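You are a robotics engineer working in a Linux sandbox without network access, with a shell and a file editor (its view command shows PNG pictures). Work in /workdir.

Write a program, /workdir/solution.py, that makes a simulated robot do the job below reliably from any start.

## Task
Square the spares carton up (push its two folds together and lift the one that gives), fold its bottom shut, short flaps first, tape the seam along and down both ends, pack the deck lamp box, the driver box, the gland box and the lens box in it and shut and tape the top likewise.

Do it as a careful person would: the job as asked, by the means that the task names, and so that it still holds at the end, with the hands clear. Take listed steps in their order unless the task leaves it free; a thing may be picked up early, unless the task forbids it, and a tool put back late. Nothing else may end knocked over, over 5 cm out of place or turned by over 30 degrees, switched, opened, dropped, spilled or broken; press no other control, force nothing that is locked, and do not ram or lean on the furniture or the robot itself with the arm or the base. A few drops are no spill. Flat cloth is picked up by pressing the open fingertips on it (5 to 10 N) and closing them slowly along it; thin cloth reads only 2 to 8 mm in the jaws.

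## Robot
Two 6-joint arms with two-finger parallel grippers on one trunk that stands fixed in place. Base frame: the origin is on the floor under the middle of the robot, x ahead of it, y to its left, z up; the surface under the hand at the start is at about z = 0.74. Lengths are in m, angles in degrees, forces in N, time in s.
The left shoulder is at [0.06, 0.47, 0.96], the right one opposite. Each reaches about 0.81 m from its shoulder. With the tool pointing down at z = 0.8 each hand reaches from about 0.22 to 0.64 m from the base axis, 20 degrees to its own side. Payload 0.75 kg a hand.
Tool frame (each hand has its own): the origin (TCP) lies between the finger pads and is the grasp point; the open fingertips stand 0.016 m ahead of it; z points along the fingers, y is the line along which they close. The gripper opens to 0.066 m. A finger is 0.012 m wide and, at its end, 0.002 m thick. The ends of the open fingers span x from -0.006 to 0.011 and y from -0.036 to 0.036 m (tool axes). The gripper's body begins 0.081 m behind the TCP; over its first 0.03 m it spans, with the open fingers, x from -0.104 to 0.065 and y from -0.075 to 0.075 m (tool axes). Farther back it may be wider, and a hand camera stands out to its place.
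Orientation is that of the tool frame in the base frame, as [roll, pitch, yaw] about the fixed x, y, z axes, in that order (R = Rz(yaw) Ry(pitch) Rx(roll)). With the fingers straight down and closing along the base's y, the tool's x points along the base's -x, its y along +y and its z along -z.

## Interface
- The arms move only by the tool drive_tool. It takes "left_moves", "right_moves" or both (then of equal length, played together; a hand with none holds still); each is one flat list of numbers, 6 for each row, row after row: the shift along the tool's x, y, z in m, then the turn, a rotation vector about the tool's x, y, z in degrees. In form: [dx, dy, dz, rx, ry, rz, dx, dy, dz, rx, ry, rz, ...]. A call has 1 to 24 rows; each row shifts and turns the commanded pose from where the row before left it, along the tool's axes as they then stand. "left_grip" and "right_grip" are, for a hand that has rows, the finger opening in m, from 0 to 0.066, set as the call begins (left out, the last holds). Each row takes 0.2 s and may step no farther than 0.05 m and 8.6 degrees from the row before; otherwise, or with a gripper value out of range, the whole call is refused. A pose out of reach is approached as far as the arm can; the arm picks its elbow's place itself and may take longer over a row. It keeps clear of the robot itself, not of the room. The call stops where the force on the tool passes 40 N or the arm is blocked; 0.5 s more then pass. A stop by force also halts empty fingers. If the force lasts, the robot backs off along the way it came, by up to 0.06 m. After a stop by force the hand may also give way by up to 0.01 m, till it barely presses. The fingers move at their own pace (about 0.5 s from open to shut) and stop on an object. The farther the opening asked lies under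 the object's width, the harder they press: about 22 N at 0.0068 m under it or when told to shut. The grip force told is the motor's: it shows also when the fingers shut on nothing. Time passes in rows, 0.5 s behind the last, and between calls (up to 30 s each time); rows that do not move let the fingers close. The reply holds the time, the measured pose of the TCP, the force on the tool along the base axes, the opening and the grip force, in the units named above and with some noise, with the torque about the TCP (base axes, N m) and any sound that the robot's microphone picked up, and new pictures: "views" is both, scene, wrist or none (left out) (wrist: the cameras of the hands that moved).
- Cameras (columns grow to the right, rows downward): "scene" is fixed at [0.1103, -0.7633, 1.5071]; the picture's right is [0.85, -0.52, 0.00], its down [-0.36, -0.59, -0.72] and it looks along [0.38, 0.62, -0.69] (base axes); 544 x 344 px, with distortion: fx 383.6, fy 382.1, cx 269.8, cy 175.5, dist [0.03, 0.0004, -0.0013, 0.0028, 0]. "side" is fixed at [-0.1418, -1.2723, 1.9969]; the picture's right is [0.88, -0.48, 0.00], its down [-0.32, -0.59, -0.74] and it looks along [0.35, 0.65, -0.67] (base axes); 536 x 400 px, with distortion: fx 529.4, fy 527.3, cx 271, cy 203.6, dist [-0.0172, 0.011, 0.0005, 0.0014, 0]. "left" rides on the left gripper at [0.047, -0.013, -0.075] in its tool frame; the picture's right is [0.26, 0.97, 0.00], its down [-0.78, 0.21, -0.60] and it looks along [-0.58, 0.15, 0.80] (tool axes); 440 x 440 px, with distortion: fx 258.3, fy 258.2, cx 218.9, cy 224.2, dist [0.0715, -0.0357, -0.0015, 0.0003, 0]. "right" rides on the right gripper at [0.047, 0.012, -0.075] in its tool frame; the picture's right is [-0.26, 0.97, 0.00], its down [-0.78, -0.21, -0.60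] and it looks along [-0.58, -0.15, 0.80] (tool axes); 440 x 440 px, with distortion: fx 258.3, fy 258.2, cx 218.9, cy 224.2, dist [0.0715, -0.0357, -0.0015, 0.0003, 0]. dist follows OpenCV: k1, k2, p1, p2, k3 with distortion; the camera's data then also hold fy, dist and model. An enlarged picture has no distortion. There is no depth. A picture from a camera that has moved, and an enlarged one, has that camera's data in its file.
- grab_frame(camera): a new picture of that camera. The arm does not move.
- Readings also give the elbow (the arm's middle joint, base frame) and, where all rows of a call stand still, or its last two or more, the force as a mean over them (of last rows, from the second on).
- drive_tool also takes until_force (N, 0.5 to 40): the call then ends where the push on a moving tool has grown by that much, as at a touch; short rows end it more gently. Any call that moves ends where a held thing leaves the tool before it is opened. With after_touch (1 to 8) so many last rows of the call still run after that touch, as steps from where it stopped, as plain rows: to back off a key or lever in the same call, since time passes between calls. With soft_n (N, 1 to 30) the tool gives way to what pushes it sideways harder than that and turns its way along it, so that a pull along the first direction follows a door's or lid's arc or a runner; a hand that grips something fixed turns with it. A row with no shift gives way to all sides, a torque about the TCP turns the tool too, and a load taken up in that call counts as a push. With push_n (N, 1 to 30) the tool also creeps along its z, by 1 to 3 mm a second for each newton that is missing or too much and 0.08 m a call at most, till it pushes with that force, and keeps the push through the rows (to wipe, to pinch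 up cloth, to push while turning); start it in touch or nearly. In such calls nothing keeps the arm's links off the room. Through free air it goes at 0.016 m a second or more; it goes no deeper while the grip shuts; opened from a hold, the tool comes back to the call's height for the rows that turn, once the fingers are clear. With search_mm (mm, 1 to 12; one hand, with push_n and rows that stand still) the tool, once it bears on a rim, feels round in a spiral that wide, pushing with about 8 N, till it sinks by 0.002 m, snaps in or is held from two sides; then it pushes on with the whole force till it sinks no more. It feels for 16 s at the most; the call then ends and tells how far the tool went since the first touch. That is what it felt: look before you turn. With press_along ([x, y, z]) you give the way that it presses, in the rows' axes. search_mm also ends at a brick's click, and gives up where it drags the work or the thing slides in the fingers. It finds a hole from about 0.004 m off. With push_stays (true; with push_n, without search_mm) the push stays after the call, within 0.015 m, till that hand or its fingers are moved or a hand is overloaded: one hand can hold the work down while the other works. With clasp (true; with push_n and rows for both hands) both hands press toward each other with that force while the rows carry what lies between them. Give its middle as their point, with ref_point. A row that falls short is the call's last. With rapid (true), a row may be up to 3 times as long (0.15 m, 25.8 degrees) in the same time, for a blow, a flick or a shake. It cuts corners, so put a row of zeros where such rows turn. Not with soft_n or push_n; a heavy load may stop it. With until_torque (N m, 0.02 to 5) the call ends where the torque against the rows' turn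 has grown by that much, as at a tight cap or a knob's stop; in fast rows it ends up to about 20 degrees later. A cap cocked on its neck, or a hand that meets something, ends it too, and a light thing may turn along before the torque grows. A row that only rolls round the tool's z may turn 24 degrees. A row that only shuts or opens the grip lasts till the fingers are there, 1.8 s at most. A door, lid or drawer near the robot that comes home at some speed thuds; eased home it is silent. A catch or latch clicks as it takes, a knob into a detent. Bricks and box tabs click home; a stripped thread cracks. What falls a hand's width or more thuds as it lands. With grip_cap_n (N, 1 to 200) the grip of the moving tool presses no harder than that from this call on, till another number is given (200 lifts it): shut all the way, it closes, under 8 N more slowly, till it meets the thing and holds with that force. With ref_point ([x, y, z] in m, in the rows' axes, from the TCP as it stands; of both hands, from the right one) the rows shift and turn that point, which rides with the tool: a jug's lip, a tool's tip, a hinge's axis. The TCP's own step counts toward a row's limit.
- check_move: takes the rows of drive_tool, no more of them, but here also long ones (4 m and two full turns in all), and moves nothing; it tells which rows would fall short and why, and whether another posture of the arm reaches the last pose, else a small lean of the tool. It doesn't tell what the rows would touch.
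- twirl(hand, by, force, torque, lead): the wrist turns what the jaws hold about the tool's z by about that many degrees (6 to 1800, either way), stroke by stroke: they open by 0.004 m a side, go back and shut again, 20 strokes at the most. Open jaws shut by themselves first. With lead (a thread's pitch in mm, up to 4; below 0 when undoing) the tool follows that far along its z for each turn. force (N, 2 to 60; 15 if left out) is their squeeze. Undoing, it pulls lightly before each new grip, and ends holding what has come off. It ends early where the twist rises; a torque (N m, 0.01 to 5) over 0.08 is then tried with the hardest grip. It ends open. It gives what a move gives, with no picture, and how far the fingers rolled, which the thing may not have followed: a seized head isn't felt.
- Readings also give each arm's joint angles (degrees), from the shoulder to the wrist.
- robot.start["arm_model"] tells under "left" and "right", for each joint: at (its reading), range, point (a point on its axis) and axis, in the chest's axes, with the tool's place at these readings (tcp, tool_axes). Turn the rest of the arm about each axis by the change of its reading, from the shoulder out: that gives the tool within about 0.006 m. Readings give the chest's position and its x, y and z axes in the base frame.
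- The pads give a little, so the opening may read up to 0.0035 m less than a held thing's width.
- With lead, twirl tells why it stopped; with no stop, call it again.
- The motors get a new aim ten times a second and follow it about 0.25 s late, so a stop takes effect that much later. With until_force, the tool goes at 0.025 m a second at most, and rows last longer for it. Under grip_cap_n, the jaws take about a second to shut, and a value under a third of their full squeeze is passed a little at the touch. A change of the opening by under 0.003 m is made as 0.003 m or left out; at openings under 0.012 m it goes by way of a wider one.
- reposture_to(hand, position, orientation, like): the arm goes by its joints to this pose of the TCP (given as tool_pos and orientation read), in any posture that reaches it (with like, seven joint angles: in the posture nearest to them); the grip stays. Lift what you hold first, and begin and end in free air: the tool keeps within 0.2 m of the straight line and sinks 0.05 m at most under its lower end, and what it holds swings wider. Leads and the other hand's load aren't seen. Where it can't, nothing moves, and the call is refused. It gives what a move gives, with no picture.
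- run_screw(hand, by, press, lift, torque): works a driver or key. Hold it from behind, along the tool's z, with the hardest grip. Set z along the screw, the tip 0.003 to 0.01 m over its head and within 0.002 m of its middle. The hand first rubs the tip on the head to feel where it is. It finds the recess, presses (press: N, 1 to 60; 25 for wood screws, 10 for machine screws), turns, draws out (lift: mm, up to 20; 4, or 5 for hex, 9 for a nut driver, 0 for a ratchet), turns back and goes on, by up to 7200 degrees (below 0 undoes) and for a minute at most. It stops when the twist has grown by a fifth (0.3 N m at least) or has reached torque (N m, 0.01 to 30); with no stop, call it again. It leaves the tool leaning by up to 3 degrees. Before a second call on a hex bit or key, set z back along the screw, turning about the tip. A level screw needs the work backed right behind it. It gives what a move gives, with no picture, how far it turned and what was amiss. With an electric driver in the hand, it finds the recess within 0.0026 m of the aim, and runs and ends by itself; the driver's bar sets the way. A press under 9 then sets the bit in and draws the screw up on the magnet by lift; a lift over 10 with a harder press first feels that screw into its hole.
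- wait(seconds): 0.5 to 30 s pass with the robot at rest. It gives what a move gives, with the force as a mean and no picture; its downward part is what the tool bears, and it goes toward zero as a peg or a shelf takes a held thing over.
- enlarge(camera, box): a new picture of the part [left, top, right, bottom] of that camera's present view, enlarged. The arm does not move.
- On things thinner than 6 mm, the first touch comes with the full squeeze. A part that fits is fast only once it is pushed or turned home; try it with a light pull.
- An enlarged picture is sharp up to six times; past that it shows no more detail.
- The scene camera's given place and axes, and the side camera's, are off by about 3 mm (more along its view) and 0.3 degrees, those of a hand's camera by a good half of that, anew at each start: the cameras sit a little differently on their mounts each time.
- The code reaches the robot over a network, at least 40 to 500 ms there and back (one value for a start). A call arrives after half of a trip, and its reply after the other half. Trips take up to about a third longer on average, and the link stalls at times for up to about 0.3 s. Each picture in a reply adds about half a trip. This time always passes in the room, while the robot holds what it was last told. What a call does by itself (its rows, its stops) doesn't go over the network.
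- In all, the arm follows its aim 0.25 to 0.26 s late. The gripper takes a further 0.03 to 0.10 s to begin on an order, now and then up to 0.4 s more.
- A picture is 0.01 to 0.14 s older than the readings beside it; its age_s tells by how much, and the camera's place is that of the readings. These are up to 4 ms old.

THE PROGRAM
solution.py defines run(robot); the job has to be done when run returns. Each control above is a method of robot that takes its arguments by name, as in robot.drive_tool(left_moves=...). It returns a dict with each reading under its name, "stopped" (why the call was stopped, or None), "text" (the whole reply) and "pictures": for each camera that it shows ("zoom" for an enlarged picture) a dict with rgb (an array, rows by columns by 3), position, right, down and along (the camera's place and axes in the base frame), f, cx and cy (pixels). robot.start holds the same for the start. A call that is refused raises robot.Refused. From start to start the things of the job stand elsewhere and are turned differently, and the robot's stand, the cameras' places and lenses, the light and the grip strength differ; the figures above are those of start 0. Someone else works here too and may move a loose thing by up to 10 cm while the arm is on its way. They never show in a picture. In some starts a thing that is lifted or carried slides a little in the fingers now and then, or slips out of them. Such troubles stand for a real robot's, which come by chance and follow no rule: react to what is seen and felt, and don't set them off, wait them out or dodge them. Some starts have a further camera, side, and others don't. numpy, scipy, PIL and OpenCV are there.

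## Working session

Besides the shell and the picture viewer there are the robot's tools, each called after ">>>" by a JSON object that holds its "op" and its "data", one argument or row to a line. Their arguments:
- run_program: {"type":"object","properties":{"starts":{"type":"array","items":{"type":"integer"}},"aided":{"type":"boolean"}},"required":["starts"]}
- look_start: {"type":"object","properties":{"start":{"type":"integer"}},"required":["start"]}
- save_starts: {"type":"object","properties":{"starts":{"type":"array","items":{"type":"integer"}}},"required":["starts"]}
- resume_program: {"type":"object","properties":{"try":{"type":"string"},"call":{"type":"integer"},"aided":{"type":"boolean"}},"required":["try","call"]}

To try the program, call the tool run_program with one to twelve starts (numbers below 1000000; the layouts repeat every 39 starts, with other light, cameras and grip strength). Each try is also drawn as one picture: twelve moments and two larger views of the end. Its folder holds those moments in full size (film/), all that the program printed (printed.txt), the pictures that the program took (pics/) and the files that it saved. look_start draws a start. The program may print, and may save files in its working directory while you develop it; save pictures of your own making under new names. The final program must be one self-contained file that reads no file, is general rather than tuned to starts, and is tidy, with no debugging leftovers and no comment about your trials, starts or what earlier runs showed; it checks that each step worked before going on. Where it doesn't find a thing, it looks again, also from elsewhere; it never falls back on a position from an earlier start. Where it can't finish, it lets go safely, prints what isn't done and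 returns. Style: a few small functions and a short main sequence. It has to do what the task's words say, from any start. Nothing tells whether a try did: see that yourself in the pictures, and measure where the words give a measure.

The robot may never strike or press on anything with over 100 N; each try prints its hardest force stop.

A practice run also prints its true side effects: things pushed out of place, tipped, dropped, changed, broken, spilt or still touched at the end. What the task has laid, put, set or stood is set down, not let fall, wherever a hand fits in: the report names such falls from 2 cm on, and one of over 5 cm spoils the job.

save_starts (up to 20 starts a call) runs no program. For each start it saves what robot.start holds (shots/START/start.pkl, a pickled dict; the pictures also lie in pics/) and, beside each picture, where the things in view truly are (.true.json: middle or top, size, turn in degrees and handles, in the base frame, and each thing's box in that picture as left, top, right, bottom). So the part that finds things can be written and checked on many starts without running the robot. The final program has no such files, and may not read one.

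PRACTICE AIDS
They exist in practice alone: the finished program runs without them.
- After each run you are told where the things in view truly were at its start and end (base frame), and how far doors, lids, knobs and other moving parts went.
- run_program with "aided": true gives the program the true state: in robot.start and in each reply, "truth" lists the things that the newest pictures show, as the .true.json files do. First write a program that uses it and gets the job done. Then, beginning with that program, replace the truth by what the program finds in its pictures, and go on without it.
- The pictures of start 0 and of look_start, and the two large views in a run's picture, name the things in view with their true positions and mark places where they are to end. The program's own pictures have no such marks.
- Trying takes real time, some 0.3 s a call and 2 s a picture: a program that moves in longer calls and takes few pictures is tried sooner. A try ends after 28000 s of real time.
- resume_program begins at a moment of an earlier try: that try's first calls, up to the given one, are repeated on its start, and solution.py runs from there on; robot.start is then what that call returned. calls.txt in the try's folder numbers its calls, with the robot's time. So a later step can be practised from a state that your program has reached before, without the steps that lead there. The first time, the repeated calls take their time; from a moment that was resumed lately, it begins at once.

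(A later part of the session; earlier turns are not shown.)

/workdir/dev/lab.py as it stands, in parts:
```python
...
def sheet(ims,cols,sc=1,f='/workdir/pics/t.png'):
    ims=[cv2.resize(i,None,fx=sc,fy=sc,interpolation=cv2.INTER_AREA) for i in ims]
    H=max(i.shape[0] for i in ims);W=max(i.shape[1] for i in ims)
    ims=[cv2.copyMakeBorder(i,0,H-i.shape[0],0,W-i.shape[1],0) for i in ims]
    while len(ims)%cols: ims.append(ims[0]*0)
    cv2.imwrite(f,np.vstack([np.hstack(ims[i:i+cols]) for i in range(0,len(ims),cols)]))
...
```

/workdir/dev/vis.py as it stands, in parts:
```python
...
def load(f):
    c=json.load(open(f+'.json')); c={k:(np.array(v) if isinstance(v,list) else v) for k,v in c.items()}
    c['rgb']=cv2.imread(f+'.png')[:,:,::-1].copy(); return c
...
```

```bash
cd /workdir/dev; cat job.py main.py dbg.py aid.py; cat /tmp/h.py; cat l.sh; cat lab.py looks.py
```

```text
# ----------------------------------------------------------------- the job

def draw_back(rig):
    """Loosen the empty hands, and take both back and up."""
    for hand in HANDS:
        if not rig.holds(hand):
            rig.release(hand, min(rig.width(hand) + 0.012, OPEN))
    for hand in HANDS:
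        point, axes = rig.at(hand)
        with suppress(Failed):
            if point[2] < 1.05:
                back = (point - 0.03 * axes[:, 2], axes)
                rig.move(**{hand: [back, up(back, 0.15)]}, step=0.02)


def clear_hands(rig):
    """Draw the hands back, and put what they still hold where it was taken from."""
    for _ in range(3):
        draw_back(rig)
        with suppress(Failed):
            if rig.holds("left"):
                set_box_down(rig, rig.arms["left"].taken_from)
            if rig.holds("right"):
                return_gun(rig)
            return
    raise Failed("what a hand holds couldn't be put back")


def tried(rig, step, *arguments):
    """What the step gives; None, and the hands clear, if it broke off."""
    try:
        return step(rig, *arguments)
    except Failed as trouble:
        print(f"Broke off: {trouble}.")
        clear_hands(rig)
        return None


def park_boxes(rig, places):
    """Clear the table's middle; the boxes are looked for anew after any trouble, and at the end."""
    for _ in range(10):
        boxes = find_boxes(rig, BOXES)
        waiting = [name for name in boxes if boxes[name][1] < PARKING_Y - 0.035]
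        if not waiting:
            return
        for name in sorted(waiting, key=lambda name: (box_grasp(name, boxes[name]) is None, -boxes[name][1])):
            boxes[name] = tried(rig, park, name, boxes, places)
            if boxes[name] is None:
                break
    raise Failed("the boxes couldn't be put aside")


def open_up(rig, flat, place):
    carton = flat
    for _ in range(8):
        if carton.shear < -75:
            carton = flat = see_flat(rig, flat)
            if not flat.near(place, (0.014, 0.025, 7)):
                tried(rig, drag_flat, flat, place)
                flat = Carton(LYING, *place, -90)
                continue
        tried(rig, square_up, carton)
        carton = see_carton(rig, *[Carton(LYING, *carton.place, shear) for shear in (0, -40, -70, -86)])
        if abs(carton.shear) < 12:
            return carton
    raise Failed("the carton couldn't be squared up")


def turn_over(rig, carton, *places):
    """Give the carton a quarter turn for each place."""
    first = carton.stance
    for _ in range(len(places) + 3):
        place = places[carton.stance - first]
        tried(rig, tumble, carton, place)
        carton = see_carton(rig, Carton(carton.stance + 1, *place), carton)
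        if carton.stance == first + len(places):
            return carton
    raise Failed("the carton couldn't be turned over")


def bring(rig, carton, place, slack=1):
    for _ in range(5):
        if carton.near(place, slack * vec(0.012, 0.02, 3)):
            return carton
        tried(rig, slide if max(carton.flaps[:2]) < 20 else partial(tumble, turn=0), carton, place)
        carton = see_carton(rig, Carton(carton.stance, *place, 0, *carton.flaps), carton)
    raise Failed("the carton couldn't be slid into place")


def fold_shut(rig, carton, place):
    """Fold the short flaps, then the long ones, till those lean in far enough for one hand to hold them both."""
    for tries in range(7):
        carton = bring(rig, carton, place, 2 if max(carton.flaps) > 20 else 1)
        short, long = carton.flaps[:2], carton.flaps[2:]
        if min(long) > 42 - tries:
            return carton
        if min(short) < 65 and max(long) < 20:
            tried(rig, fold_short_flaps, carton)
            carton = see_carton(rig, carton.folded(85, 0), carton.folded(40, 0))
        else:
            tried(rig, fold_long_flaps, carton)
            carton = see_carton(rig, carton.folded(85, 45), carton.folded(85, 15))
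    raise Failed("the flaps couldn't be folded shut")


def tidy_gun(rig, homes):
    """See that the gun lies where it was found."""
    for _ in range(4):
        if steps_between(on_gun(find_gun(rig)), homes[0], 0.022, 13) == 1:
            return
        tried(rig, take_gun, homes)
        if rig.holds("right"):
            tried(rig, return_gun)
    raise Failed("the tape gun couldn't be put back")


def tape(rig, carton, place):
    homes = []
    for _ in range(5):
        tried(rig, take_gun, homes)
        if rig.holds("right"):
            tried(rig, lay_tape, carton)
            carton = see_carton(rig, carton.folded(88, 90), carton.folded(85, 45))
            if is_taped(rig, carton):
                tidy_gun(rig, homes)
                return carton
            carton = fold_shut(rig, carton, place)
    raise Failed("the seam couldn't be taped")


def pack_boxes(rig, carton, places):
    rig.go_home("right")
    missing = list(BOXES)
    for _ in range(3):
        for name in missing:
            for _ in range(5):
                boxes = find_boxes(rig, [name], carton)
                if name in boxes and packing_grasp(name, boxes[name]) is None:
                    tried(rig, park, name, find_boxes(rig, missing[missing.index(name):], carton) | boxes, places)
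                elif name not in boxes or tried(rig, pack, name, boxes[name], carton):
                    break
        inside = boxes_inside(rig, carton)
        missing, carton = [name for name in BOXES if name not in inside], see_carton(rig, carton)
        if not missing:
            return carton
    raise Failed(f"the {' and the '.join(missing)} couldn't be packed")


PARTS = ("squaring the carton up", "shutting its bottom", "taping its bottom", "packing the boxes",
         "shutting its top", "taping its top")


def job(rig):
    """The whole job; yields after each of its parts."""
    flat = Carton(LYING, *calibrate(rig) + (0, 0, 90), -90)
    places = Places(find_table_edge(rig))
    park_boxes(rig, places)
    yield (carton := open_up(rig, flat, places.squaring))
    carton = turn_over(rig, carton, places.bottom_up)
    yield (carton := fold_shut(rig, carton, places.taping))
    yield (carton := tape(rig, carton, places.taping))
    carton = turn_over(rig, carton, places.on_side, places.upright)
    yield (carton := pack_boxes(rig, bring(rig, carton, places.packing), places))
    yield (carton := fold_shut(rig, carton, places.taping))
    yield tape(rig, carton, places.taping)


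def run(robot):
    rig, done = Rig(robot), 0
    try:
        for done, _ in enumerate(job(rig), 1):
            print(f"Done: {PARTS[done - 1]}.")
    except (Failed, robot.Refused) as trouble:
        print(f"Gave up: {trouble}. Not done: {', '.join(PARTS[done:])}.")
        with suppress(Failed, robot.Refused):
            clear_hands(rig)


# ---- DEV
import glob, json, pickle, copy, os, sys, traceback
np.set_printoptions(precision=3,suppress=True,linewidth=170)
_log=open('log.txt','w')
def log(*a):
    _log.write(' '.join(str(x) for x in a)+'\n'); _log.flush()
def truth(r):
    return {t['name'].replace('spares carton ',''):t for t in r.get('truth',[])}
def state(r):
    T=truth(r); o=[]
    for k,v in sorted(T.items()):
        if 'now' in v and abs(v['now'])>2 and k!='back wall' and not (k=='left wall' and 'right wall' in T): o.append('%s %.0f'%(''.join(w[0] for w in k.split()),v['now']))
    c=T.get('spares carton')
    return '| '+' '.join(o)+(' c%s y%d t%d'%(str(c['centre']).replace(' ',''),c['yaw'],c['tilt']) if c else '')
def mm(v): return str(np.round(np.array(v)*1e3).astype(int).tolist()).replace(' ','')
class Dev(Rig):
    quiet=True; tag=''
    def __init__(s,robot):
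        super().__init__(robot); s.hist=[]; s.T={}; s.mem={}; s.n=0; s.used=[]
        r=s.reading
        if r['t']>0:
            best=None
            for f in sorted(glob.glob('../*/hist.pkl'))[::-1][:60]:
                for e in pickle.load(open(f,'rb')):
                    d=abs(e['t']-r['t'])*0.01+sum(np.abs(np.array(r[h+'_tool_pos'])-e[h]).sum() for h in HANDS)
                    if best is None or d<=best[0]+1e-9 and (f==best[2] or d<best[0]-1e-9): best=(d,e,f)
            e=best[1]; log('resumed %.4f'%best[0],best[2],'call',e['n']); s.mem=e['mem']; s.T=e['T']; s.n=e['n']
            for h in HANDS: s.arms[h].__dict__.update(e['arms'][h])
        s.note()
    def note(s):
        r=s.reading; s.T.update(truth(r))
        s.hist.append(copy.deepcopy(dict(t=r['t'],n=s.n,left=r['left_tool_pos'],right=r['right_tool_pos'],used=s.used,q={h:np.delete(r[h+'_joint angles'],2) for h in HANDS},F={h:r[h+'_ft_force']+r[h+'_ft_torque'] for h in HANDS},arms={h:s.arms[h].__dict__ for h in HANDS},mem=s.mem,T=s.T)))
    def flush(s): pickle.dump(s.hist,open('hist.pkl','wb'))
    def call(s,name,**k):
        try: r=super().call(name,**k)
        except s.robot.Refused as e: 'no way' in str(e) or log('   ! refused',str(e)[:160]); raise
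        s.n+=1; s.T.update(truth(r))
        for l in r['text'].split('\n'):
            if 'reach' in l or 'sound' in l or 'hear' in l and l.replace('rip','').replace('snap','').strip(' ,')!='heard:': log('   ! #%d'%s.n,l[:150])
        if name=='wait': s.note()
        return r
    def tell(s,hands,what=''):
        r=s.reading; s.used=list(hands); s.note()
        if not s.quiet or r['stopped']: log('#%d%s'%(s.n,what),*['%s%s e%s F%s%s'%(h[0].upper(),mm(s.at(h)[0]),mm(s.at(h)[0]-s.goal(h)[0]),mm(s.force(h)/1e3),'' if s.width(h)>0.065 else ' w%.0f'%(s.width(h)*1e3)) for h in hands],(r['stopped'] or '')[:170],state(r))
    def move(s,**k):
        for h in HANDS:
            if h in k:
                m=leeway(h,[s.goal(h)]+(k[h] if isinstance(k[h],list) else [k[h]]),s.arms[h].q)
                if m<2: log('   ! leeway',h,m)
        try: super().move(**k)
        finally: s.tell([h for h in HANDS if h in k])
    def swing(s,hand,q):
        try: super().swing(hand,q)
        finally:
            if s.hist[-1]['n']!=s.n: s.tell([hand],' jump')
        d=joints_in(s.reading,hand)+s.arms[hand].errors[:6]-q
        if np.abs(d).max()>5: log('   ! swing off',d.round())
    def look(s,camera):
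        r=s.robot.grab_frame(camera=camera); s.T.update(truth(r)); s.n+=1
        v=View(r['pictures'][camera]); q=None
        if camera in HANDS: q=joints_in(s.reading,camera); v.mount(camera,q); v.correct(s.arms[camera].errors)
        pickle.dump(dict(cam=camera,pic=r['pictures'][camera],q=q,errors=None if q is None else s.arms[camera].errors,T=s.T,n=s.n,mem=s.mem,tag=s.tag,hands={h:s.at(h) for h in HANDS}),open('look%03d.pkl'%s.n,'wb'))
        return v
    def sv(s,n,r,c='zoom'):
        p=r['pictures'][c]
        cv2.imwrite(n+'.png', p['rgb'][:,:,::-1])
        json.dump({k:(v.tolist() if hasattr(v,'tolist') else v) for k,v in p.items() if k!='rgb'},open(n+'.json','w'))
    def snap(s,n,cam):
        r=s.robot.grab_frame(camera=cam); s.n+=1; s.sv(n,r,cam); s.T.update(truth(r)); return r
    def zoom(s,n,cam,P,half=0.2):
        c=s.mem.get(cam) if cam in ('scene','side') else None
        if c is None:
            c=s.robot.grab_frame(camera=cam)['pictures'][cam]; s.n+=1
            if cam in ('scene','side'): s.mem[cam]={**c,'rgb':np.zeros(c['rgb'].shape[:2]+(0,))}
        d=np.array(P,float)-c['position']; z=d@c['along']
        u,v=c['cx']+c['f']*(d@c['right'])/z, c['cy']+c['f']*(d@c['down'])/z
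        H,W=c['rgb'].shape[:2]; half=min(half*c['f']/norm(d),W/2); hh=half*H/W
        u=min(max(u,half),W-half); v=min(max(v,hh),H-hh)
        r=s.robot.enlarge(camera=cam,box=[int(u-half),int(v-hh),int(u+half),int(v+hh)]); s.n+=1; s.sv(n,r); s.T.update(truth(r)); return r
def stages(robot,*fs):
    b=RIG[0]=Dev(robot)
    try:
        for f in fs:
            b.tag=f.__name__; log('==',f.__name__,'after call',b.n,'t',b.reading['t']); f(b); b.note(); b.flush()
    except Exception: log(*[l.strip()[:110] for l in traceback.format_exc().split('\n') if l[:4]!='    '][2:])
    b.flush()
def true_carton(b,stance):
    l,r=vec(*b.T['left wall']['centre']),vec(*b.T['right wall']['centre'])
    return Carton(stance,*(l+r)[:2]/2,azimuth(l-r))
def gun_truth(b,G0):
    t=b.T['red tape gun']; c=vec(*t['centre']); hp=vec(*t['handles'][0])
    mk=lambda w: G0@spin(Y*w[1])@spin(vec(w[0],0,w[2]))
    def res(w):
        G=mk(w)
        return np.r_[(c+G@vec(-0.0935,-0.017,0)-hp)/0.0007,(np.degrees(np.arccos(np.clip(G[2,2],-1,1)))-t['tilt'])/0.4,wrap(azimuth(G[:,0])-t['yaw'])*np.hypot(*G[:2,0])/0.4,w/(1.5,60,3)]
    return c,mk(least_squares(res,np.ones(3)).x)
Q=[0]; RIG=[None]
def wrapf(name):
    def deco(g):
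        f=globals()[name]
        globals()[name]=lambda *a,**k:g(f,*a,**k)
    return deco
def safe(f):
    try: return f()
    except Exception as e: return ''
@wrapf('best_fit')
def _(f,*a,**k):
    r=f(*a,**k); Q[0]=r[1]; return r
@wrapf('spot_box')
def _(f,n,v,*a):
    p=f(n,v,*a); b=RIG[0]; t=b.T.get(n)
    log('  box#%d'%b.n,n[:4],'hover' if a and a[0] is not None else '',*(('NONE',t and t['centre']) if p is None else (mm(p[:2]),'%.0f'%p[2],'q%.2f'%Q[0],safe(lambda:'err %s %.0f t%d'%(mm(p[:2]-t['centre'][:2]),wrap(p[2]-t['yaw']-(90 if n=='gland box' else 0),90 if 'lamp' in n else 180),t['tilt'])))))
    return p
@wrapf('spot_gun')
def _(f,v,*a):
    p=f(v,*a); b=RIG[0]; t=b.T.get('red tape gun')
    log('  gun#%d'%b.n,'hover' if a and a[0] is not None else '',*(('NONE q%.2f'%Q[0],t and t['centre']) if p is None else (mm(p[:2]),'%.0f'%p[2],'q%.2f'%Q[0],safe(lambda:'err %s %.0f'%(mm(p[:2]-t['centre'][:2]),wrap(p[2]-t['yaw']))))))
    if p is None and a and t and LENIENT: return vec(*t['centre'][:2],t['yaw'])
    return p
def tell_grip(g): z=g[1][:,2]; return '%s el%.0f'%(mm(g[0]),np.degrees(np.arctan2(-z[2],z[0])))
@wrapf('see_held_gun')
def _(f,b,c):
    try: g=f(b,c)
    except Failed:
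        if not LENIENT: raise
        g=None
    if 'red tape gun' not in b.T: log('  held#%d'%b.n,tell_grip(g),'q%.2f'%Q[0]); return g
    p,R=b.at('right'); cc,G=gun_truth(b,R@GUN_GRASP[1].T); t=(G.T@(p-cc),G.T@R); rol=lambda g:R@g[1].T@(ROLLER-g[0])
    log('  held#%d'%b.n,g and tell_grip(g),'q%.2f'%Q[0],'true',tell_grip(t),g and mm(np.array([c.along,c.across,Z])@(rol(g)-rol(t))),'w%.1f'%(b.width('right')*1e3))
    return t if LENIENT and (g is None or norm(rol(g)-rol(t))>0.015) else g
@wrapf('see_flat')
def _(f,b,c):
    c=f(b,c); t=b.T.get('spares carton')
    log('  flat#%d'%b.n,mm(c.place[:2]),'%.1f'%c.az,'q%.2f'%Q[0],safe(lambda:'err %s %.1f'%(mm(c.place[:2]-t['centre'][:2]),wrap(c.az-t['yaw']-180)))); return c
@wrapf('see_carton')
def _(f,b,*e):
    c=f(b,*e); t=safe(lambda:true_carton(b,c.stance))
    log('  carton#%d'%b.n,c.stance,mm(c.place[:2]),'%.1f'%c.az,np.round(c.flaps if c.stance%2 else c.shear).astype(int),'q%.2f'%Q[0],t and 'err %s %.1f'%(mm(c.place[:2]-t.place[:2]),c.az-t.az),state(dict(truth=b.T.values())).split(' c[')[0]); return c
@wrapf('is_taped')
def _(f,b,c):
    r=f(b,c); log('  taped#%d'%b.n,r,np.round(getattr(c,'shares',0),2)); return r
def true_roller(b,c):
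    cc,G=gun_truth(b,b.at('right')[1]@GUN_GRASP[1].T); t=true_carton(b,c.stance)
    return np.array([t.along,t.across,Z])@(cc+G@ROLLER-t.at(0,0,t.rim+0.002)),np.degrees(np.arcsin(G[2,2]))
@wrapf('off_seam')
def _(f,v,c,p):
    b=RIG[0]; r=None; b.mem['roller']=p; pickle.dump((c.stance,c.place,p),open('roller%03d.pkl'%b.n,'wb'))
    try: r=f(v,c,p); return r
    finally: log('  off#%d'%b.n,r and round(r*1e3),'seam %.0f/%.2f tape %.0f/%.2f'%tuple(vec(*v.scores)*(1e3,1,1e3,1)),safe(lambda:'true %s %.0f'%(mm(true_roller(b,c)[0]),true_roller(b,c)[1])))
@wrapf('tried')
def _(f,b,step,*a):
    log(' >#%d t%.0f'%(b.n,b.reading['t']),getattr(step,'__name__','carry'),*[x for x in a if isinstance(x,str)]); return f(b,step,*a)
@wrapf('clear_hands')
def _(f,b): log('  CLEAR',sys.exc_info()[1]); return f(b)
@wrapf('tape_second_end')
def _(f,b,r):
    f(b,r); log('  ends',b.heard[-40:])
_nudge=Roller.nudge
def _n2(s,along=0.0,height=0.0):
    r=_nudge(s,along,height); NUD.append('%.0f/%.0f%s%s'%(s.row[0]*1e3,s.row[1]*1e3,'r' if r else '',' w%.1f'%(s.rig.width('right')*1e3) if s.rig.width('right')>0.0223 else '')); return r
Roller.nudge=_n2; NUD=[]
@wrapf('return_gun')
def _(f,b): log('  nudges',', '.join(NUD),'| across',*ACR); NUD.clear(); ACR.clear(); return f(b)
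_go=Roller.go; ACR=[]
def _g2(s,*a,**k):
    r=_go(s,*a,**k); x=safe(lambda:'%.0f'%(true_roller(s.rig,s.carton)[0][1]*1e3))
    if not ACR or ACR[-1]!=x: ACR.append(x)
    return r
Roller.go=_g2
LENIENT=False
def cur(b): return Carton(*b.mem['c'])
def keep(b,c): b.mem['c']=(c.stance,*c.place,c.shear,*c.flaps)
def s_cal(b):
    p=calibrate(b); t=b.T.get('spares carton'); keep(b,Carton(LYING,*p+(0,0,90),-90))
    log('  flat',mm(p[:2]),safe(lambda:'err %s %.1f'%(mm(p[:2]-t['centre'][:2]),p[2]-t['yaw']-90)))
def PL(b): return Places(b.mem['edge'])
def s_park(b): b.mem['edge']=find_table_edge(b); log('  edge %.3f'%b.mem['edge']); park_boxes(b,PL(b))
def stage(f,*a):
    def s(b): keep(b,f(b,cur(b),*[getattr(PL(b),n) if n else PL(b) for n in a]))
    s.__name__=f.__name__; return s
@wrapf('boxes_inside')
def _(f,b,c):
    r=f(b,c); log('  inside#%d'%b.n,len(r),np.round(list(b.shares.values()),3)); return r
def s_packed(b):
    c=true_carton(b,UPRIGHT)
    for m in BOXES:
        d=vec(*b.T[m]['centre'])-c.at(0,0,0); log('   ',m[:4],mm((d@c.along,d@c.across,d[2])),round(wrap(b.T[m]['yaw']-c.az,90)),b.T[m]['tilt'])
ALL=[s_cal,s_park,stage(open_up,'squaring'),stage(turn_over,'bottom_up'),stage(bring,'taping'),stage(fold_shut,'taping'),stage(tape,'taping'),
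     stage(turn_over,'on_side','upright'),stage(bring,'packing'),stage(pack_boxes,''),lambda b:safe(lambda:s_packed(b)),stage(bring,'taping'),stage(fold_shut,'taping'),stage(tape,'taping')]
import sys,pickle,numpy as np
exec(open('/workdir/dev/lab.py').read())
H=pickle.load(open('/workdir/runs/'+sys.argv[1]+'/hist.pkl','rb'))
a,b=int(sys.argv[2]),int(sys.argv[3]); I=lambda v,s=1:str(np.round(np.array(v)*s).astype(int).tolist()).replace(' ','')
last=None
for e in H:
    if a<=e['n']<=b and e['n']!=last:
        last=e['n']; o=[]
        for h in e['used']:
            A=e['arms'][h]; p=corrected(h,e['q'][h],A['errors'],(np.array(e[h]),np.eye(3)))[0]
            o.append('%s%s e%s F%s'%(h[0].upper(),I(p,1e3),I(p-A['goal'][0],1e3),I(e['F'][h][:3])))
        for n in sys.argv[4:]:
            for k,t in e['T'].items():
                if k.startswith(n): o.append('%s%s%s'%(''.join(w[0] for w in k.split()),I(t['centre'],1e3),' %.0f'%t['now'] if 'now' in t else ' y%d t%d'%(t['yaw'],t['tilt'])))
        print(e['n'],'%.0f'%e['t'],*o)
#!/bin/bash
# l.sh run start [from-pattern]
f=/workdir/runs/$1_start$2/log.txt; sed -n "/${3:-==}/,\$p" $f | grep -v "heard: rip" | awk '/box#/{ if ($0 ~ /NONE/ || $0 !~ /q0\.[89]|q1\./ || $0 ~ /err \[-?[0-9][0-9][0-9]?,-?[0-9][0-9]/) print; next} {print}' | sed 's/File "solution.py", line [0-9]*, in //g; s/(the readings are.*one//; s/the commanded pose is now the measured one//' | cut -c1-230
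import sys,pickle,json,glob
exec(open('/workdir/dev/core.py').read()); exec(open('/workdir/dev/sight.py').read()); exec(open('/workdir/dev/survey.py').read()); sys.path.insert(0,'/workdir/dev'); from lay import things
np.set_printoptions(precision=3,suppress=True,linewidth=170)
def draw(view,panels,col=(0,255,0),im=None):
    if im is None: im=np.clip(view.rgb[:,:,::-1],0,255).astype(np.uint8).copy()
    u,v=view.pixels(edge_points(panels,40)[0])
    for a,b in zip(u,v):
        if 0<=a<im.shape[1]-1 and 0<=b<im.shape[0]-1: im[int(round(b)),int(round(a))]=col
    return im
def sheet(ims,cols,sc=1,f='/workdir/pics/t.png'):
    ims=[cv2.resize(i,None,fx=sc,fy=sc,interpolation=cv2.INTER_AREA) for i in ims]
    H=max(i.shape[0] for i in ims);W=max(i.shape[1] for i in ims)
    ims=[cv2.copyMakeBorder(i,0,H-i.shape[0],0,W-i.shape[1],0) for i in ims]
    while len(ims)%cols: ims.append(ims[0]*0)
    cv2.imwrite(f,np.vstack([np.hstack(ims[i:i+cols]) for i in range(0,len(ims),cols)]))
for _f in ('things','find'): exec(open('/workdir/dev/%s.py'%_f).read())
def look(run,n):
    d=pickle.load(open('/workdir/runs/%s/look%03d.pkl'%(run,n),'rb')); v=View(d['pic'])
    if d['q'] is not None: v.mount(d['cam'],d['q']); v.correct(d['errors'])
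    return v,d
def mm(v): return str(np.round(np.array(v)*1e3).astype(int).tolist()).replace(' ','')
def logged(pat,runs='0[7-9]*'):
    import re
    for f in sorted(glob.glob('/workdir/runs/%s/log.txt'%runs)):
        for l in open(f):
            m=re.search(pat+r'#(\d+)',l)
            if m: yield f.split('/')[-2],int(m.group(1)),l.strip()
import sys,pickle,glob,cv2,numpy as np
exec(open('/workdir/dev/lab.py').read().replace("import sys,pickle,json,glob","import json"))
d=sys.argv[1]; d=sorted(glob.glob('/workdir/runs/*'))[-1] if d=='-' else '/workdir/runs/'+d
fs=sorted(glob.glob(d+'/look*.pkl'))
if len(sys.argv)==2: print([(f[-7:-4],pickle.load(open(f,'rb'))['cam'][0]) for f in fs]); sys.exit()
sheet([pickle.load(open(d+'/look%03d.pkl'%int(n),'rb'))['pic']['rgb'][:,:,::-1].copy() for n in sys.argv[4:]],int(sys.argv[2]),float(sys.argv[3]))
```

```bash
cd /workdir; dev/l.sh 078 47 | tail -40; python3 /tmp/h.py 078_start47 135 175 "spares carton" | cut -c1-420 | head -5; ls runs/078_start47 | head -80; df -h /workdir | tail -1; nproc
```

```text
  box#76 driv  NONE [0.448, 0.282, 0.755]
  box#76 deck  NONE [0.527, 0.281, 0.761]
== open_up after call 78 t 124.5
  flat#82 [361,-230] 100.7 q0.93 err [2,4] 0.7
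 >#82 t130 drag_flat
  flat#100 [330,-43] 95.5 q0.99 err [0,3] 0.5
 >#100 t152 square_up
  carton#119 0 [336,-33] 95.5 -2 q0.94 err [0,7] 0.9 | rw 88
== turn_over after call 119 t 189.4
 >#119 t189 tumble
  carton#132 1 [337,-55] 92.7 [ 5  4 -2  1] q0.83 err [1,-3] 1.2 | rw 86
== bring after call 132 t 221.6
 >#132 t222 slide
  carton#141 1 [313,-126] 111.5 [7 6 0 0] q0.90 err [1,2] 0.5 | rw 90
== fold_shut after call 141 t 236.7
 >#141 t237 fold_short_flaps
  carton#151 1 [314,-126] 111.3 [85 85 -3  0] q0.87 err [2,3] 0.6 | lbf 84 rbf 88 rw 90
 >#151 t260 fold_long_flaps
  carton#172 1 [406,-110] 143.0 [85 85 40 10] q0.69 err [0,2] 0.0 | bbf 41 fbf 9 lbf 88 rbf 88 rw 87
 >#172 t295 carry
   ! leeway right -360
  CLEAR a place is out of the right arm's reach
  carton#177 1 [407,-110] 143.4 [85 85 40  9] q0.86 err [1,2] 0.4 | bbf 41 fbf 9 lbf 88 rbf 88 rw 87
 >#177 t301 carry
   ! leeway right -360
  CLEAR a place is out of the right arm's reach
  carton#182 1 [407,-110] 143.4 [85 85 40  9] q0.86 err [1,2] 0.4 | bbf 41 fbf 9 lbf 88 rbf 88 rw 87
 >#182 t307 carry
   ! leeway right -360
  CLEAR a place is out of the right arm's reach
  carton#187 1 [407,-110] 143.3 [85 85 40  9] q0.85 err [1,2] 0.4 | bbf 41 fbf 9 lbf 88 rbf 88 rw 87
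 >#187 t312 carry
   ! leeway right -360
  CLEAR a place is out of the right arm's reach
  carton#192 1 [407,-110] 143.3 [85 85 40  9] q0.86 err [1,2] 0.4 | bbf 41 fbf 9 lbf 88 rbf 88 rw 87
 >#192 t318 carry
   ! leeway right -360
  CLEAR a place is out of the right arm's reach
  carton#197 1 [407,-110] 143.3 [85 85 40  9] q0.85 err [1,2] 0.4 | bbf 41 fbf 9 lbf 88 rbf 88 rw 87
s fold_shut bring <run_path>.Failed: the carton couldn't be slid into place 
135 228 L[331,69,975] e[0,0,-2] F[-2,0,2] R[343,-178,978] e[0,1,1] F[-1,1,4] sc[257,-57,866] y-88 t90
136 230 L[268,-9,978] e[0,1,1] F[-1,6,-1] R[360,-237,978] e[-1,3,2] F[5,6,2] sc[239,-152,868] y-69 t90
137 232 L[268,-10,978] e[-1,0,1] F[1,-3,0] R[360,-239,978] e[-1,1,1] F[4,3,2] sc[240,-154,866] y-69 t90
138 234 L[268,-11,1048] e[-1,-1,1] F[-3,6,-3] R[363,-242,1045] e[1,-1,-2] F[0,0,-4] sc[240,-154,866] y-69 t90
139 237 L[190,74,1088] e[1,0,-2] F[2,-7,2] R[190,-323,1091] e[1,1,1] F[3,3,3] sc[240,-154,866] y-69 t90
calls.txt
film
film.png
hist.pkl
log.txt
look004.pkl
look005.pkl
look007.pkl
look009.pkl
look011.pkl
look013.pkl
look015.pkl
look017.pkl
look020.pkl
look022.pkl
look024.pkl
look026.pkl
look028.pkl
look030.pkl
look033.pkl
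look035.pkl
look037.pkl
look047.pkl
look056.pkl
look066.pkl
look076.pkl
look078.pkl
look081.pkl
look082.pkl
look099.pkl
look100.pkl
look118.pkl
look119.pkl
look131.pkl
look132.pkl
look140.pkl
look141.pkl
look150.pkl
look151.pkl
look171.pkl
look172.pkl
look176.pkl
look177.pkl
look181.pkl
look182.pkl
look186.pkl
look187.pkl
look191.pkl
look192.pkl
look196.pkl
look197.pkl
pics
printed.txt
solution.py
/dev/vda        252G  4.0G   78G   5% /
2
```

```bash
cd /workdir; python3 /tmp/h.py 078_start47 151 172 "spares carton back bottom" "spares carton front bottom" "back bottom" "front bottom" "front wall" | cut -c1-220; python3 dev/looks.py 078_start47 4 0.8 150 151 171 172; echo; python3 /tmp/h.py 078_start48 140 175 "back bottom" "front bottom" "front wall"| cut -c1-200 | tail -25
```

```text
152 265 L[420,-73,1052] e[1,0,0] F[-7,7,-4] R[209,-176,1055] e[0,0,1] F[-1,0,2] bbf[383,-102,955] 0 fbf[239,-155,955] 0
153 266 L[410,-79,976] e[0,-2,-6] F[7,-8,1] R[218,-171,986] e[0,2,2] F[0,0,2] bbf[383,-102,955] 0 fbf[239,-155,955] 0
154 267 L[392,-86,983] e[1,-2,1] F[7,-8,1] R[237,-165,984] e[0,0,0] F[-5,-2,0] bbf[385,-101,955] 1 fbf[243,-154,955] 2
155 268 L[387,-87,983] e[6,1,0] F[9,-7,0] R[246,-161,984] e[-2,0,-1] F[-6,-5,-1] bbf[384,-101,955] 7 fbf[249,-152,955] 7
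156 269 L[383,-89,984] e[9,2,1] F[10,-5,2] R[247,-161,984] e[-2,0,0] F[-6,-4,-2] bbf[382,-101,955] 9 fbf[249,-152,955] 9
157 270 L[379,-89,982] e[17,7,3] F[12,-6,2] R[252,-156,981] e[-8,1,-1] F[-11,-6,1] bbf[379,-102,954] 13 fbf[253,-150,954] 14
158 271 L[373,-92,984] e[18,7,6] F[12,-4,2] R[256,-154,981] e[-8,1,0] F[-11,-6,0] bbf[376,-103,953] 20 fbf[256,-149,953] 19
159 272 L[356,-99,981] e[13,4,12] F[8,-5,4] R[265,-150,977] e[-8,2,1] F[-10,-5,3] bbf[369,-106,947] 38 fbf[264,-146,951] 27
160 273 L[343,-105,969] e[3,0,8] F[0,-2,6] R[277,-148,969] e[-4,0,0] F[-4,-4,-1] bbf[401,-96,950] 33 fbf[286,-145,962] 10
161 274 L[337,-108,963] e[0,-2,10] F[2,-2,7] R[283,-147,963] e[-2,0,1] F[-5,-3,0] bbf[410,-90,950] 32 fbf[302,-157,955] 10
162 275 L[335,-109,959] e[0,-3,14] F[0,-4,8] R[288,-145,954] e[-1,0,1] F[-4,-4,0] bbf[414,-86,949] 37 fbf[314,-159,956] 10
163 276 L[334,-112,950] e[2,-4,18] F[1,-3,12] R[293,-143,946] e[0,0,3] F[0,0,3] bbf[422,-82,945] 46 fbf[335,-163,956] 10
164 277 L[331,-112,946] e[1,-4,20] F[1,-3,12] R[293,-143,943] e[0,0,1] F[-1,1,2] bbf[423,-80,943] 52 fbf[338,-163,957] 9
165 278 L[332,-112,929] e[1,-4,16] F[0,-2,9] R[295,-142,934] e[1,1,2] F[0,1,3] bbf[434,-77,931] 68 fbf[361,-163,955] 9
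166 286 L[331,-112,925] e[0,-4,11] F[-1,-1,8] R[294,-144,931] e[0,-1,-1] F[0,0,1] bbf[434,-77,929] 72 fbf[362,-161,955] 9
167 288 L[353,-100,970] e[-1,-1,-1] F[0,-1,-3] R[275,-150,973] e[1,0,-1] F[5,4,0] bbf[440,-72,946] 41 fbf[361,-166,955] 9
168 290 L[382,-89,1049] e[1,-1,1] F[-6,8,-3] R[246,-162,1047] e[-1,0,-3] F[1,0,-4] bbf[440,-72,946] 41 fbf[361,-166,955] 9
169 294 L[188,70,1090] e[0,-2,0] F[3,-7,2] R[190,-324,1089] e[3,0,-1] F[3,3,3] bbf[440,-72,946] 41 fbf[361,-166,955] 9
170 295 L[187,72,1090] e[-1,-1,0] F[1,-4,1] R[189,-326,1090] e[2,-1,0] F[2,2,0] bbf[440,-72,946] 41 fbf[361,-166,955] 9
172 295 L[187,72,1090] e[-1,-1,0] F[1,-4,1] R[189,-326,1090] e[2,-1,0] F[2,2,0] bbf[440,-72,946] 41 fbf[361,-166,955] 9

147 248 L[286,-31,1062] e[-1,0,3] F[0,1,-3] R[361,-211,1057] e[-2,-2,-1] F[0,0,-4] bbf[392,-89,955] 0 fbf[251,-150,955] 0
148 251 L[198,78,1091] e[0,0,1] F[3,-7,2] R[198,-319,1089] e[-1,0,-1] F[4,2,2] bbf[392,-89,955] 0 fbf[251,-150,955] 0
149 253 L[197,80,1091] e[-1,2,1] F[1,-8,3] R[198,-319,1089] e[-1,0,-1] F[0,0,0] bbf[392,-89,955] 0 fbf[251,-150,955] 0
152 258 L[429,-65,1053] e[-1,0,0] F[-7,7,-3] R[222,-173,1056] e[-1,1,2] F[0,-1,3] bbf[392,-89,955] 0 fbf[251,-150,955] 0
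153 259 L[422,-70,980] e[0,-1,-2] F[2,-2,2] R[232,-171,985] e[1,0,1] F[0,0,2] bbf[392,-89,955] 0 fbf[251,-150,955] 0
154 260 L[403,-76,983] e[1,0,1] F[7,-8,0] R[250,-164,984] e[-1,-1,0] F[-4,-2,-1] bbf[394,-89,955] 0 fbf[253,-149,955] 0
155 261 L[397,-78,983] e[6,4,0] F[8,-6,0] R[259,-158,984] e[-3,-1,0] F[-6,-3,-1] bbf[393,-88,955] 6 fbf[259,-145,955] 6
156 262 L[394,-80,983] e[9,4,0] F[10,-6,-1] R[261,-158,984] e[-3,-1,0] F[-5,-4,-2] bbf[392,-89,955] 8 fbf[260,-145,955] 8
157 263 L[390,-81,984] e[17,8,5] F[12,-4,2] R[267,-152,982] e[-7,1,0] F[-10,-5,0] bbf[389,-90,954] 13 fbf[264,-143,954] 14
158 264 L[385,-83,985] e[19,9,7] F[12,-4,2] R[269,-150,982] e[-7,2,0] F[-10,-5,1] bbf[387,-91,954] 17 fbf[266,-142,954] 17
159 265 L[379,-86,986] e[18,8,9] F[11,-4,3] R[270,-150,982] e[-7,1,0] F[-10,-5,0] bbf[384,-93,952] 23 fbf[266,-142,954] 17
160 265 L[371,-90,979] e[16,6,10] F[10,-3,5] R[280,-146,978] e[-5,2,2] F[-9,-6,3] bbf[377,-95,949] 34 fbf[273,-140,951] 29
161 266 L[363,-94,969] e[14,5,10] F[6,1,6] R[289,-142,972] e[-4,2,3] F[-8,-5,3] bbf[372,-97,943] 48 fbf[280,-138,947] 40
162 267 L[356,-98,959] e[11,3,10] F[4,1,6] R[295,-139,966] e[-4,3,4] F[-8,-4,4] bbf[368,-100,936] 60 fbf[284,-136,942] 50
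163 268 L[352,-100,950] e[9,2,10] F[3,-1,7] R[301,-136,956] e[-3,3,5] F[-7,-3,6] bbf[366,-101,929] 71 fbf[289,-134,935] 63
164 269 L[350,-101,941] e[7,1,10] F[3,0,6] R[305,-134,946] e[-2,4,6] F[-2,2,8] bbf[364,-101,923] 81 fbf[292,-133,927] 74
165 270 L[349,-101,931] e[5,0,12] F[1,0,8] R[307,-133,934] e[-1,4,6] F[-1,2,7] bbf[364,-101,917] 90 fbf[293,-132,919] 87
166 278 L[349,-102,931] e[5,0,11] F[-1,2,10] R[307,-134,932] e[-1,4,4] F[-2,2,5] bbf[363,-102,917] 90 fbf[292,-132,917] 90
167 280 L[366,-92,972] e[1,1,1] F[-1,0,-3] R[288,-146,972] e[0,0,-1] F[5,3,0] bbf[369,-99,940] 53 fbf[284,-136,941] 52
168 281 L[392,-81,1048] e[0,0,0] F[-5,6,-2] R[261,-158,1049] e[0,0,-1] F[0,0,-4] bbf[369,-99,940] 53 fbf[284,-136,941] 52
169 285 L[200,77,1090] e[0,-1,0] F[2,-6,2] R[201,-319,1090] e[1,0,0] F[3,1,2] bbf[369,-99,940] 53 fbf[284,-136,941] 52
170 287 L[199,79,1090] e[-1,1,0] F[2,-6,3] R[200,-319,1091] e[0,0,1] F[2,2,0] bbf[369,-99,940] 53 fbf[284,-136,941] 52
172 287 L[199,79,1090] e[-1,1,0] F[2,-6,3] R[200,-319,1091] e[0,0,1] F[2,2,0] bbf[369,-99,940] 53 fbf[284,-136,941] 52
173 290 R[250,-568,1048] e[-1,0,0] F[-3,2,-2] bbf[369,-99,940] 53 fbf[284,-136,941] 52
175 294 R[477,-676,873] e[0,0,1] F[-5,2,0] bbf[369,-99,940] 53 fbf[284,-136,941] 52
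```

View /workdir/pics/t.png

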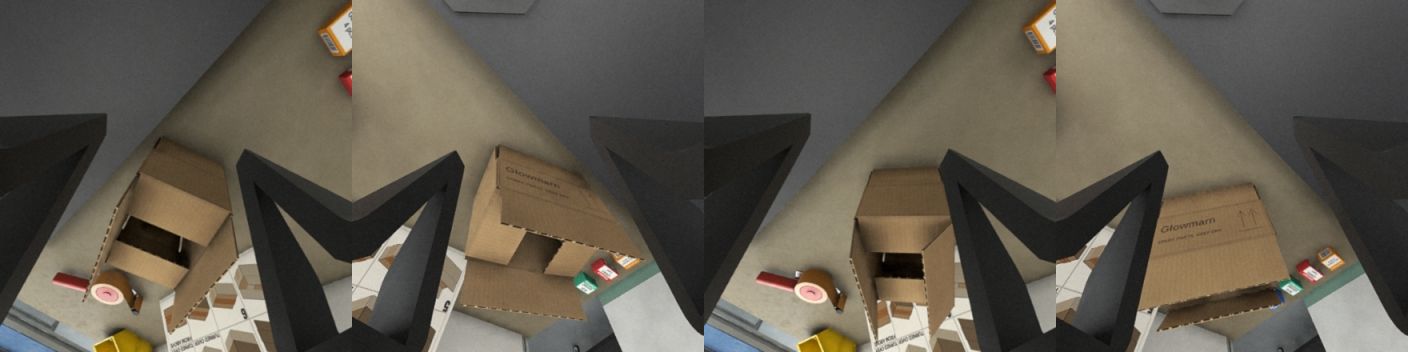

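```bash
cd /workdir; for s in 0 14 45; do echo "--- $s"; dev/l.sh 078 $s "== tape" | cut -c1-170 | head -24; done; for s in 0 14 45; do grep -h -i "slip\|fell\|drop" runs/078_start$s/printed.txt | head -3; done
```

```text
--- 0
== tape after call 216 t 342.3
 >#216 t342 take_gun
  gun#218  [459,-641] 19 q0.90 err [-1,-2] -1
  gun#220 hover [464,-642] 19 q0.73 err [4,-3] -1
 >#225 t361 lay_tape
   ! #229 heard: thud
#229 jump R[522,-384,1077] e[0,0,0] F[0,0,0] w0 stopped (right hand): the held thing left the tool;  | bbf 52 fbf 51 lbf 87 rbf 88 rw 89 c[0.282,-0.139,0.866] y-62 t90
  CLEAR a move was cut short (stopped (right hand): the held thing left the tool; )
  carton#236 1 [361,-107] 117.3 [88 88 90 90] q0.83 err [11,-4] -0.8 | bbf 52 fbf 51 lbf 87 rbf 88 rw 89
  taped#239 False [0.48 0.   0.  ]
 >#239 t381 take_gun
  gun#241  NONE q0.14 [0.391, -0.381, 0.767]
  gun#243  NONE q0.15 [0.391, -0.381, 0.767]
  gun#245  NONE q0.27 [0.391, -0.381, 0.767]
  gun#247  NONE q0.48 [0.391, -0.381, 0.767]
  CLEAR the tape gun wasn't found
   ! leeway right -15.761008359267322
   ! #250 right hand out of reach, approached as far as the arm can: row 6 (row 6: joint 5 at its end (1 is at the shoulder); short by 0.022 m and 0.0 degrees)
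 >#250 t408 take_gun
  gun#252  NONE q0.13 [0.391, -0.381, 0.767]
  gun#254  NONE q0.21 [0.391, -0.381, 0.767]
  gun#256  [398,-391] 56 q0.50 err [7,-10] -20
  gun#258 hover NONE q0.15 [0.391, -0.381, 0.767]
  CLEAR a thing is no longer where it was seen
--- 14
== tape after call 184 t 326.9
 >#184 t327 take_gun
  gun#186  [515,-570] 31 q0.89 err [-5,1] -0
  gun#188 hover [516,-571] 31 q0.76 err [-4,0] -0
 >#193 t348 lay_tape
   ! #197 heard: thud
#197 jump R[512,-388,1113] e[0,0,0] F[0,-2,-3] w0 stopped (right hand): the held thing left the tool;  | bbf 52 fbf 51 lbf 87 rbf 88 rw 90 c[0.279,-0.131,0.866] y-64 t90
  CLEAR a move was cut short (stopped (right hand): the held thing left the tool; )
  carton#204 1 [347,-95] 115.7 [88 88 90 90] q0.84 err [-1,3] -0.3 | bbf 52 fbf 51 lbf 87 rbf 88 rw 90
  taped#207 False [0.43 0.   0.  ]
 >#207 t370 take_gun
  gun#209  NONE q0.07 [0.453, -0.331, 0.827]
  gun#211  [488,-303] -188 q0.50 err [35,28] 43
  gun#213 hover NONE q0.12 [0.487, -0.316, 0.826]
  CLEAR a thing is no longer where it was seen
 >#216 t389 take_gun
  gun#218  NONE q0.04 [0.479, -0.319, 0.827]
  gun#220  NONE q0.33 [0.479, -0.319, 0.827]
  gun#222  NONE q0.21 [0.479, -0.319, 0.827]
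  gun#224  [410,-327] -173 q0.65 err [-69,-8] -20
  gun#226 hover NONE q0.14 [0.479, -0.319, 0.827]
  CLEAR a thing is no longer where it was seen
 >#229 t420 take_gun
  gun#231  NONE q0.06 [0.479, -0.319, 0.827]
--- 45
== tape after call 178 t 337.1
 >#178 t337 take_gun
  gun#180  [405,-584] 10 q0.89 err [1,2] 0
  gun#182 hover [410,-582] 10 q0.74 err [6,4] 0
#187 R[373,-604,1069] e[0,0,0] F[1,-1,2] w0 stopped in row 6 (right hand): the held thing left the tool;  | bbf 53 fbf 52 lbf 88 lw 89 rbf 88 c[0.254,-0.152,0.866] y-65 t
  CLEAR a move was cut short (stopped in row 6 (right hand): the held thing left the tool; )
 >#189 t363 take_gun
  gun#192  [344,-651] -10 q0.75 err [5,1] 0
  gun#194 hover [346,-651] -10 q0.55 err [7,1] 0
 >#199 t387 lay_tape
   ! #204 heard: thud
#204 jump R[471,-400,1107] e[0,0,0] F[0,0,-3] w5 stopped (right hand): the held thing left the tool;  | bbf 53 fbf 52 lbf 88 rbf 88 rw 89 c[0.254,-0.152,0.866] y-65 t90
  CLEAR a move was cut short (stopped (right hand): the held thing left the tool; )
  carton#211 1 [327,-116] 115.3 [88 88 90 90] q0.86 err [2,4] 0.1 | bbf 53 fbf 52 lbf 88 rbf 88 rw 89
  taped#214 False [0.43 0.   0.  ]
 >#214 t412 take_gun
  gun#216  [717,-800] 41 q0.51 err [297,-241] -50
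   ! leeway right -360
  CLEAR a place is out of the right arm's reach
   ! leeway right -14.273534670484509
   ! #219 right hand out of reach, approached as far as the arm can: row 7 (row 7: joint 5 at its end (1 is at the shoulder); short by 0.013 m and 0.0 degrees)
 >#219 t426 take_gun
  gun#221  [716,-804] 49 q0.57 err [296,-245] -42
   ! leeway right -360
```

```bash
cd /workdir; cat > /tmp/s1.py <<'E'
exec(open('/workdir/dev/lab.py').read())
ims=[]
for r,ns in (('078_start0',(241,243,245,247)),('078_start14',(218,220,222,224)),('078_start45',(216,221))):
    for n in ns:
        ims.append(pickle.load(open('/workdir/runs/%s/look%03d.pkl'%(r,n),'rb'))['pic']['rgb'][:,:,::-1].copy())
sheet(ims,4,0.85)
E
python3 /tmp/s1.py; ls runs/078_start45/look2*; tail -5 runs/078_start45/printed.txt
```

```text
runs/078_start45/look210.pkl
runs/078_start45/look211.pkl
runs/078_start45/look213.pkl
runs/078_start45/look214.pkl
runs/078_start45/look216.pkl
runs/078_start45/look221.pkl
runs/078_start45/look226.pkl
Broke off: a move was cut short (stopped in row 6 (right hand): the held thing left the tool; the commanded pose is now the measured one).
Broke off: a move was cut short (stopped (right hand): the held thing left the tool; the commanded pose is now the measured one).
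Broke off: a place is out of the right arm's reach.
Broke off: a place is out of the right arm's reach.
Broke off: a place is out of the right arm's reach.
```

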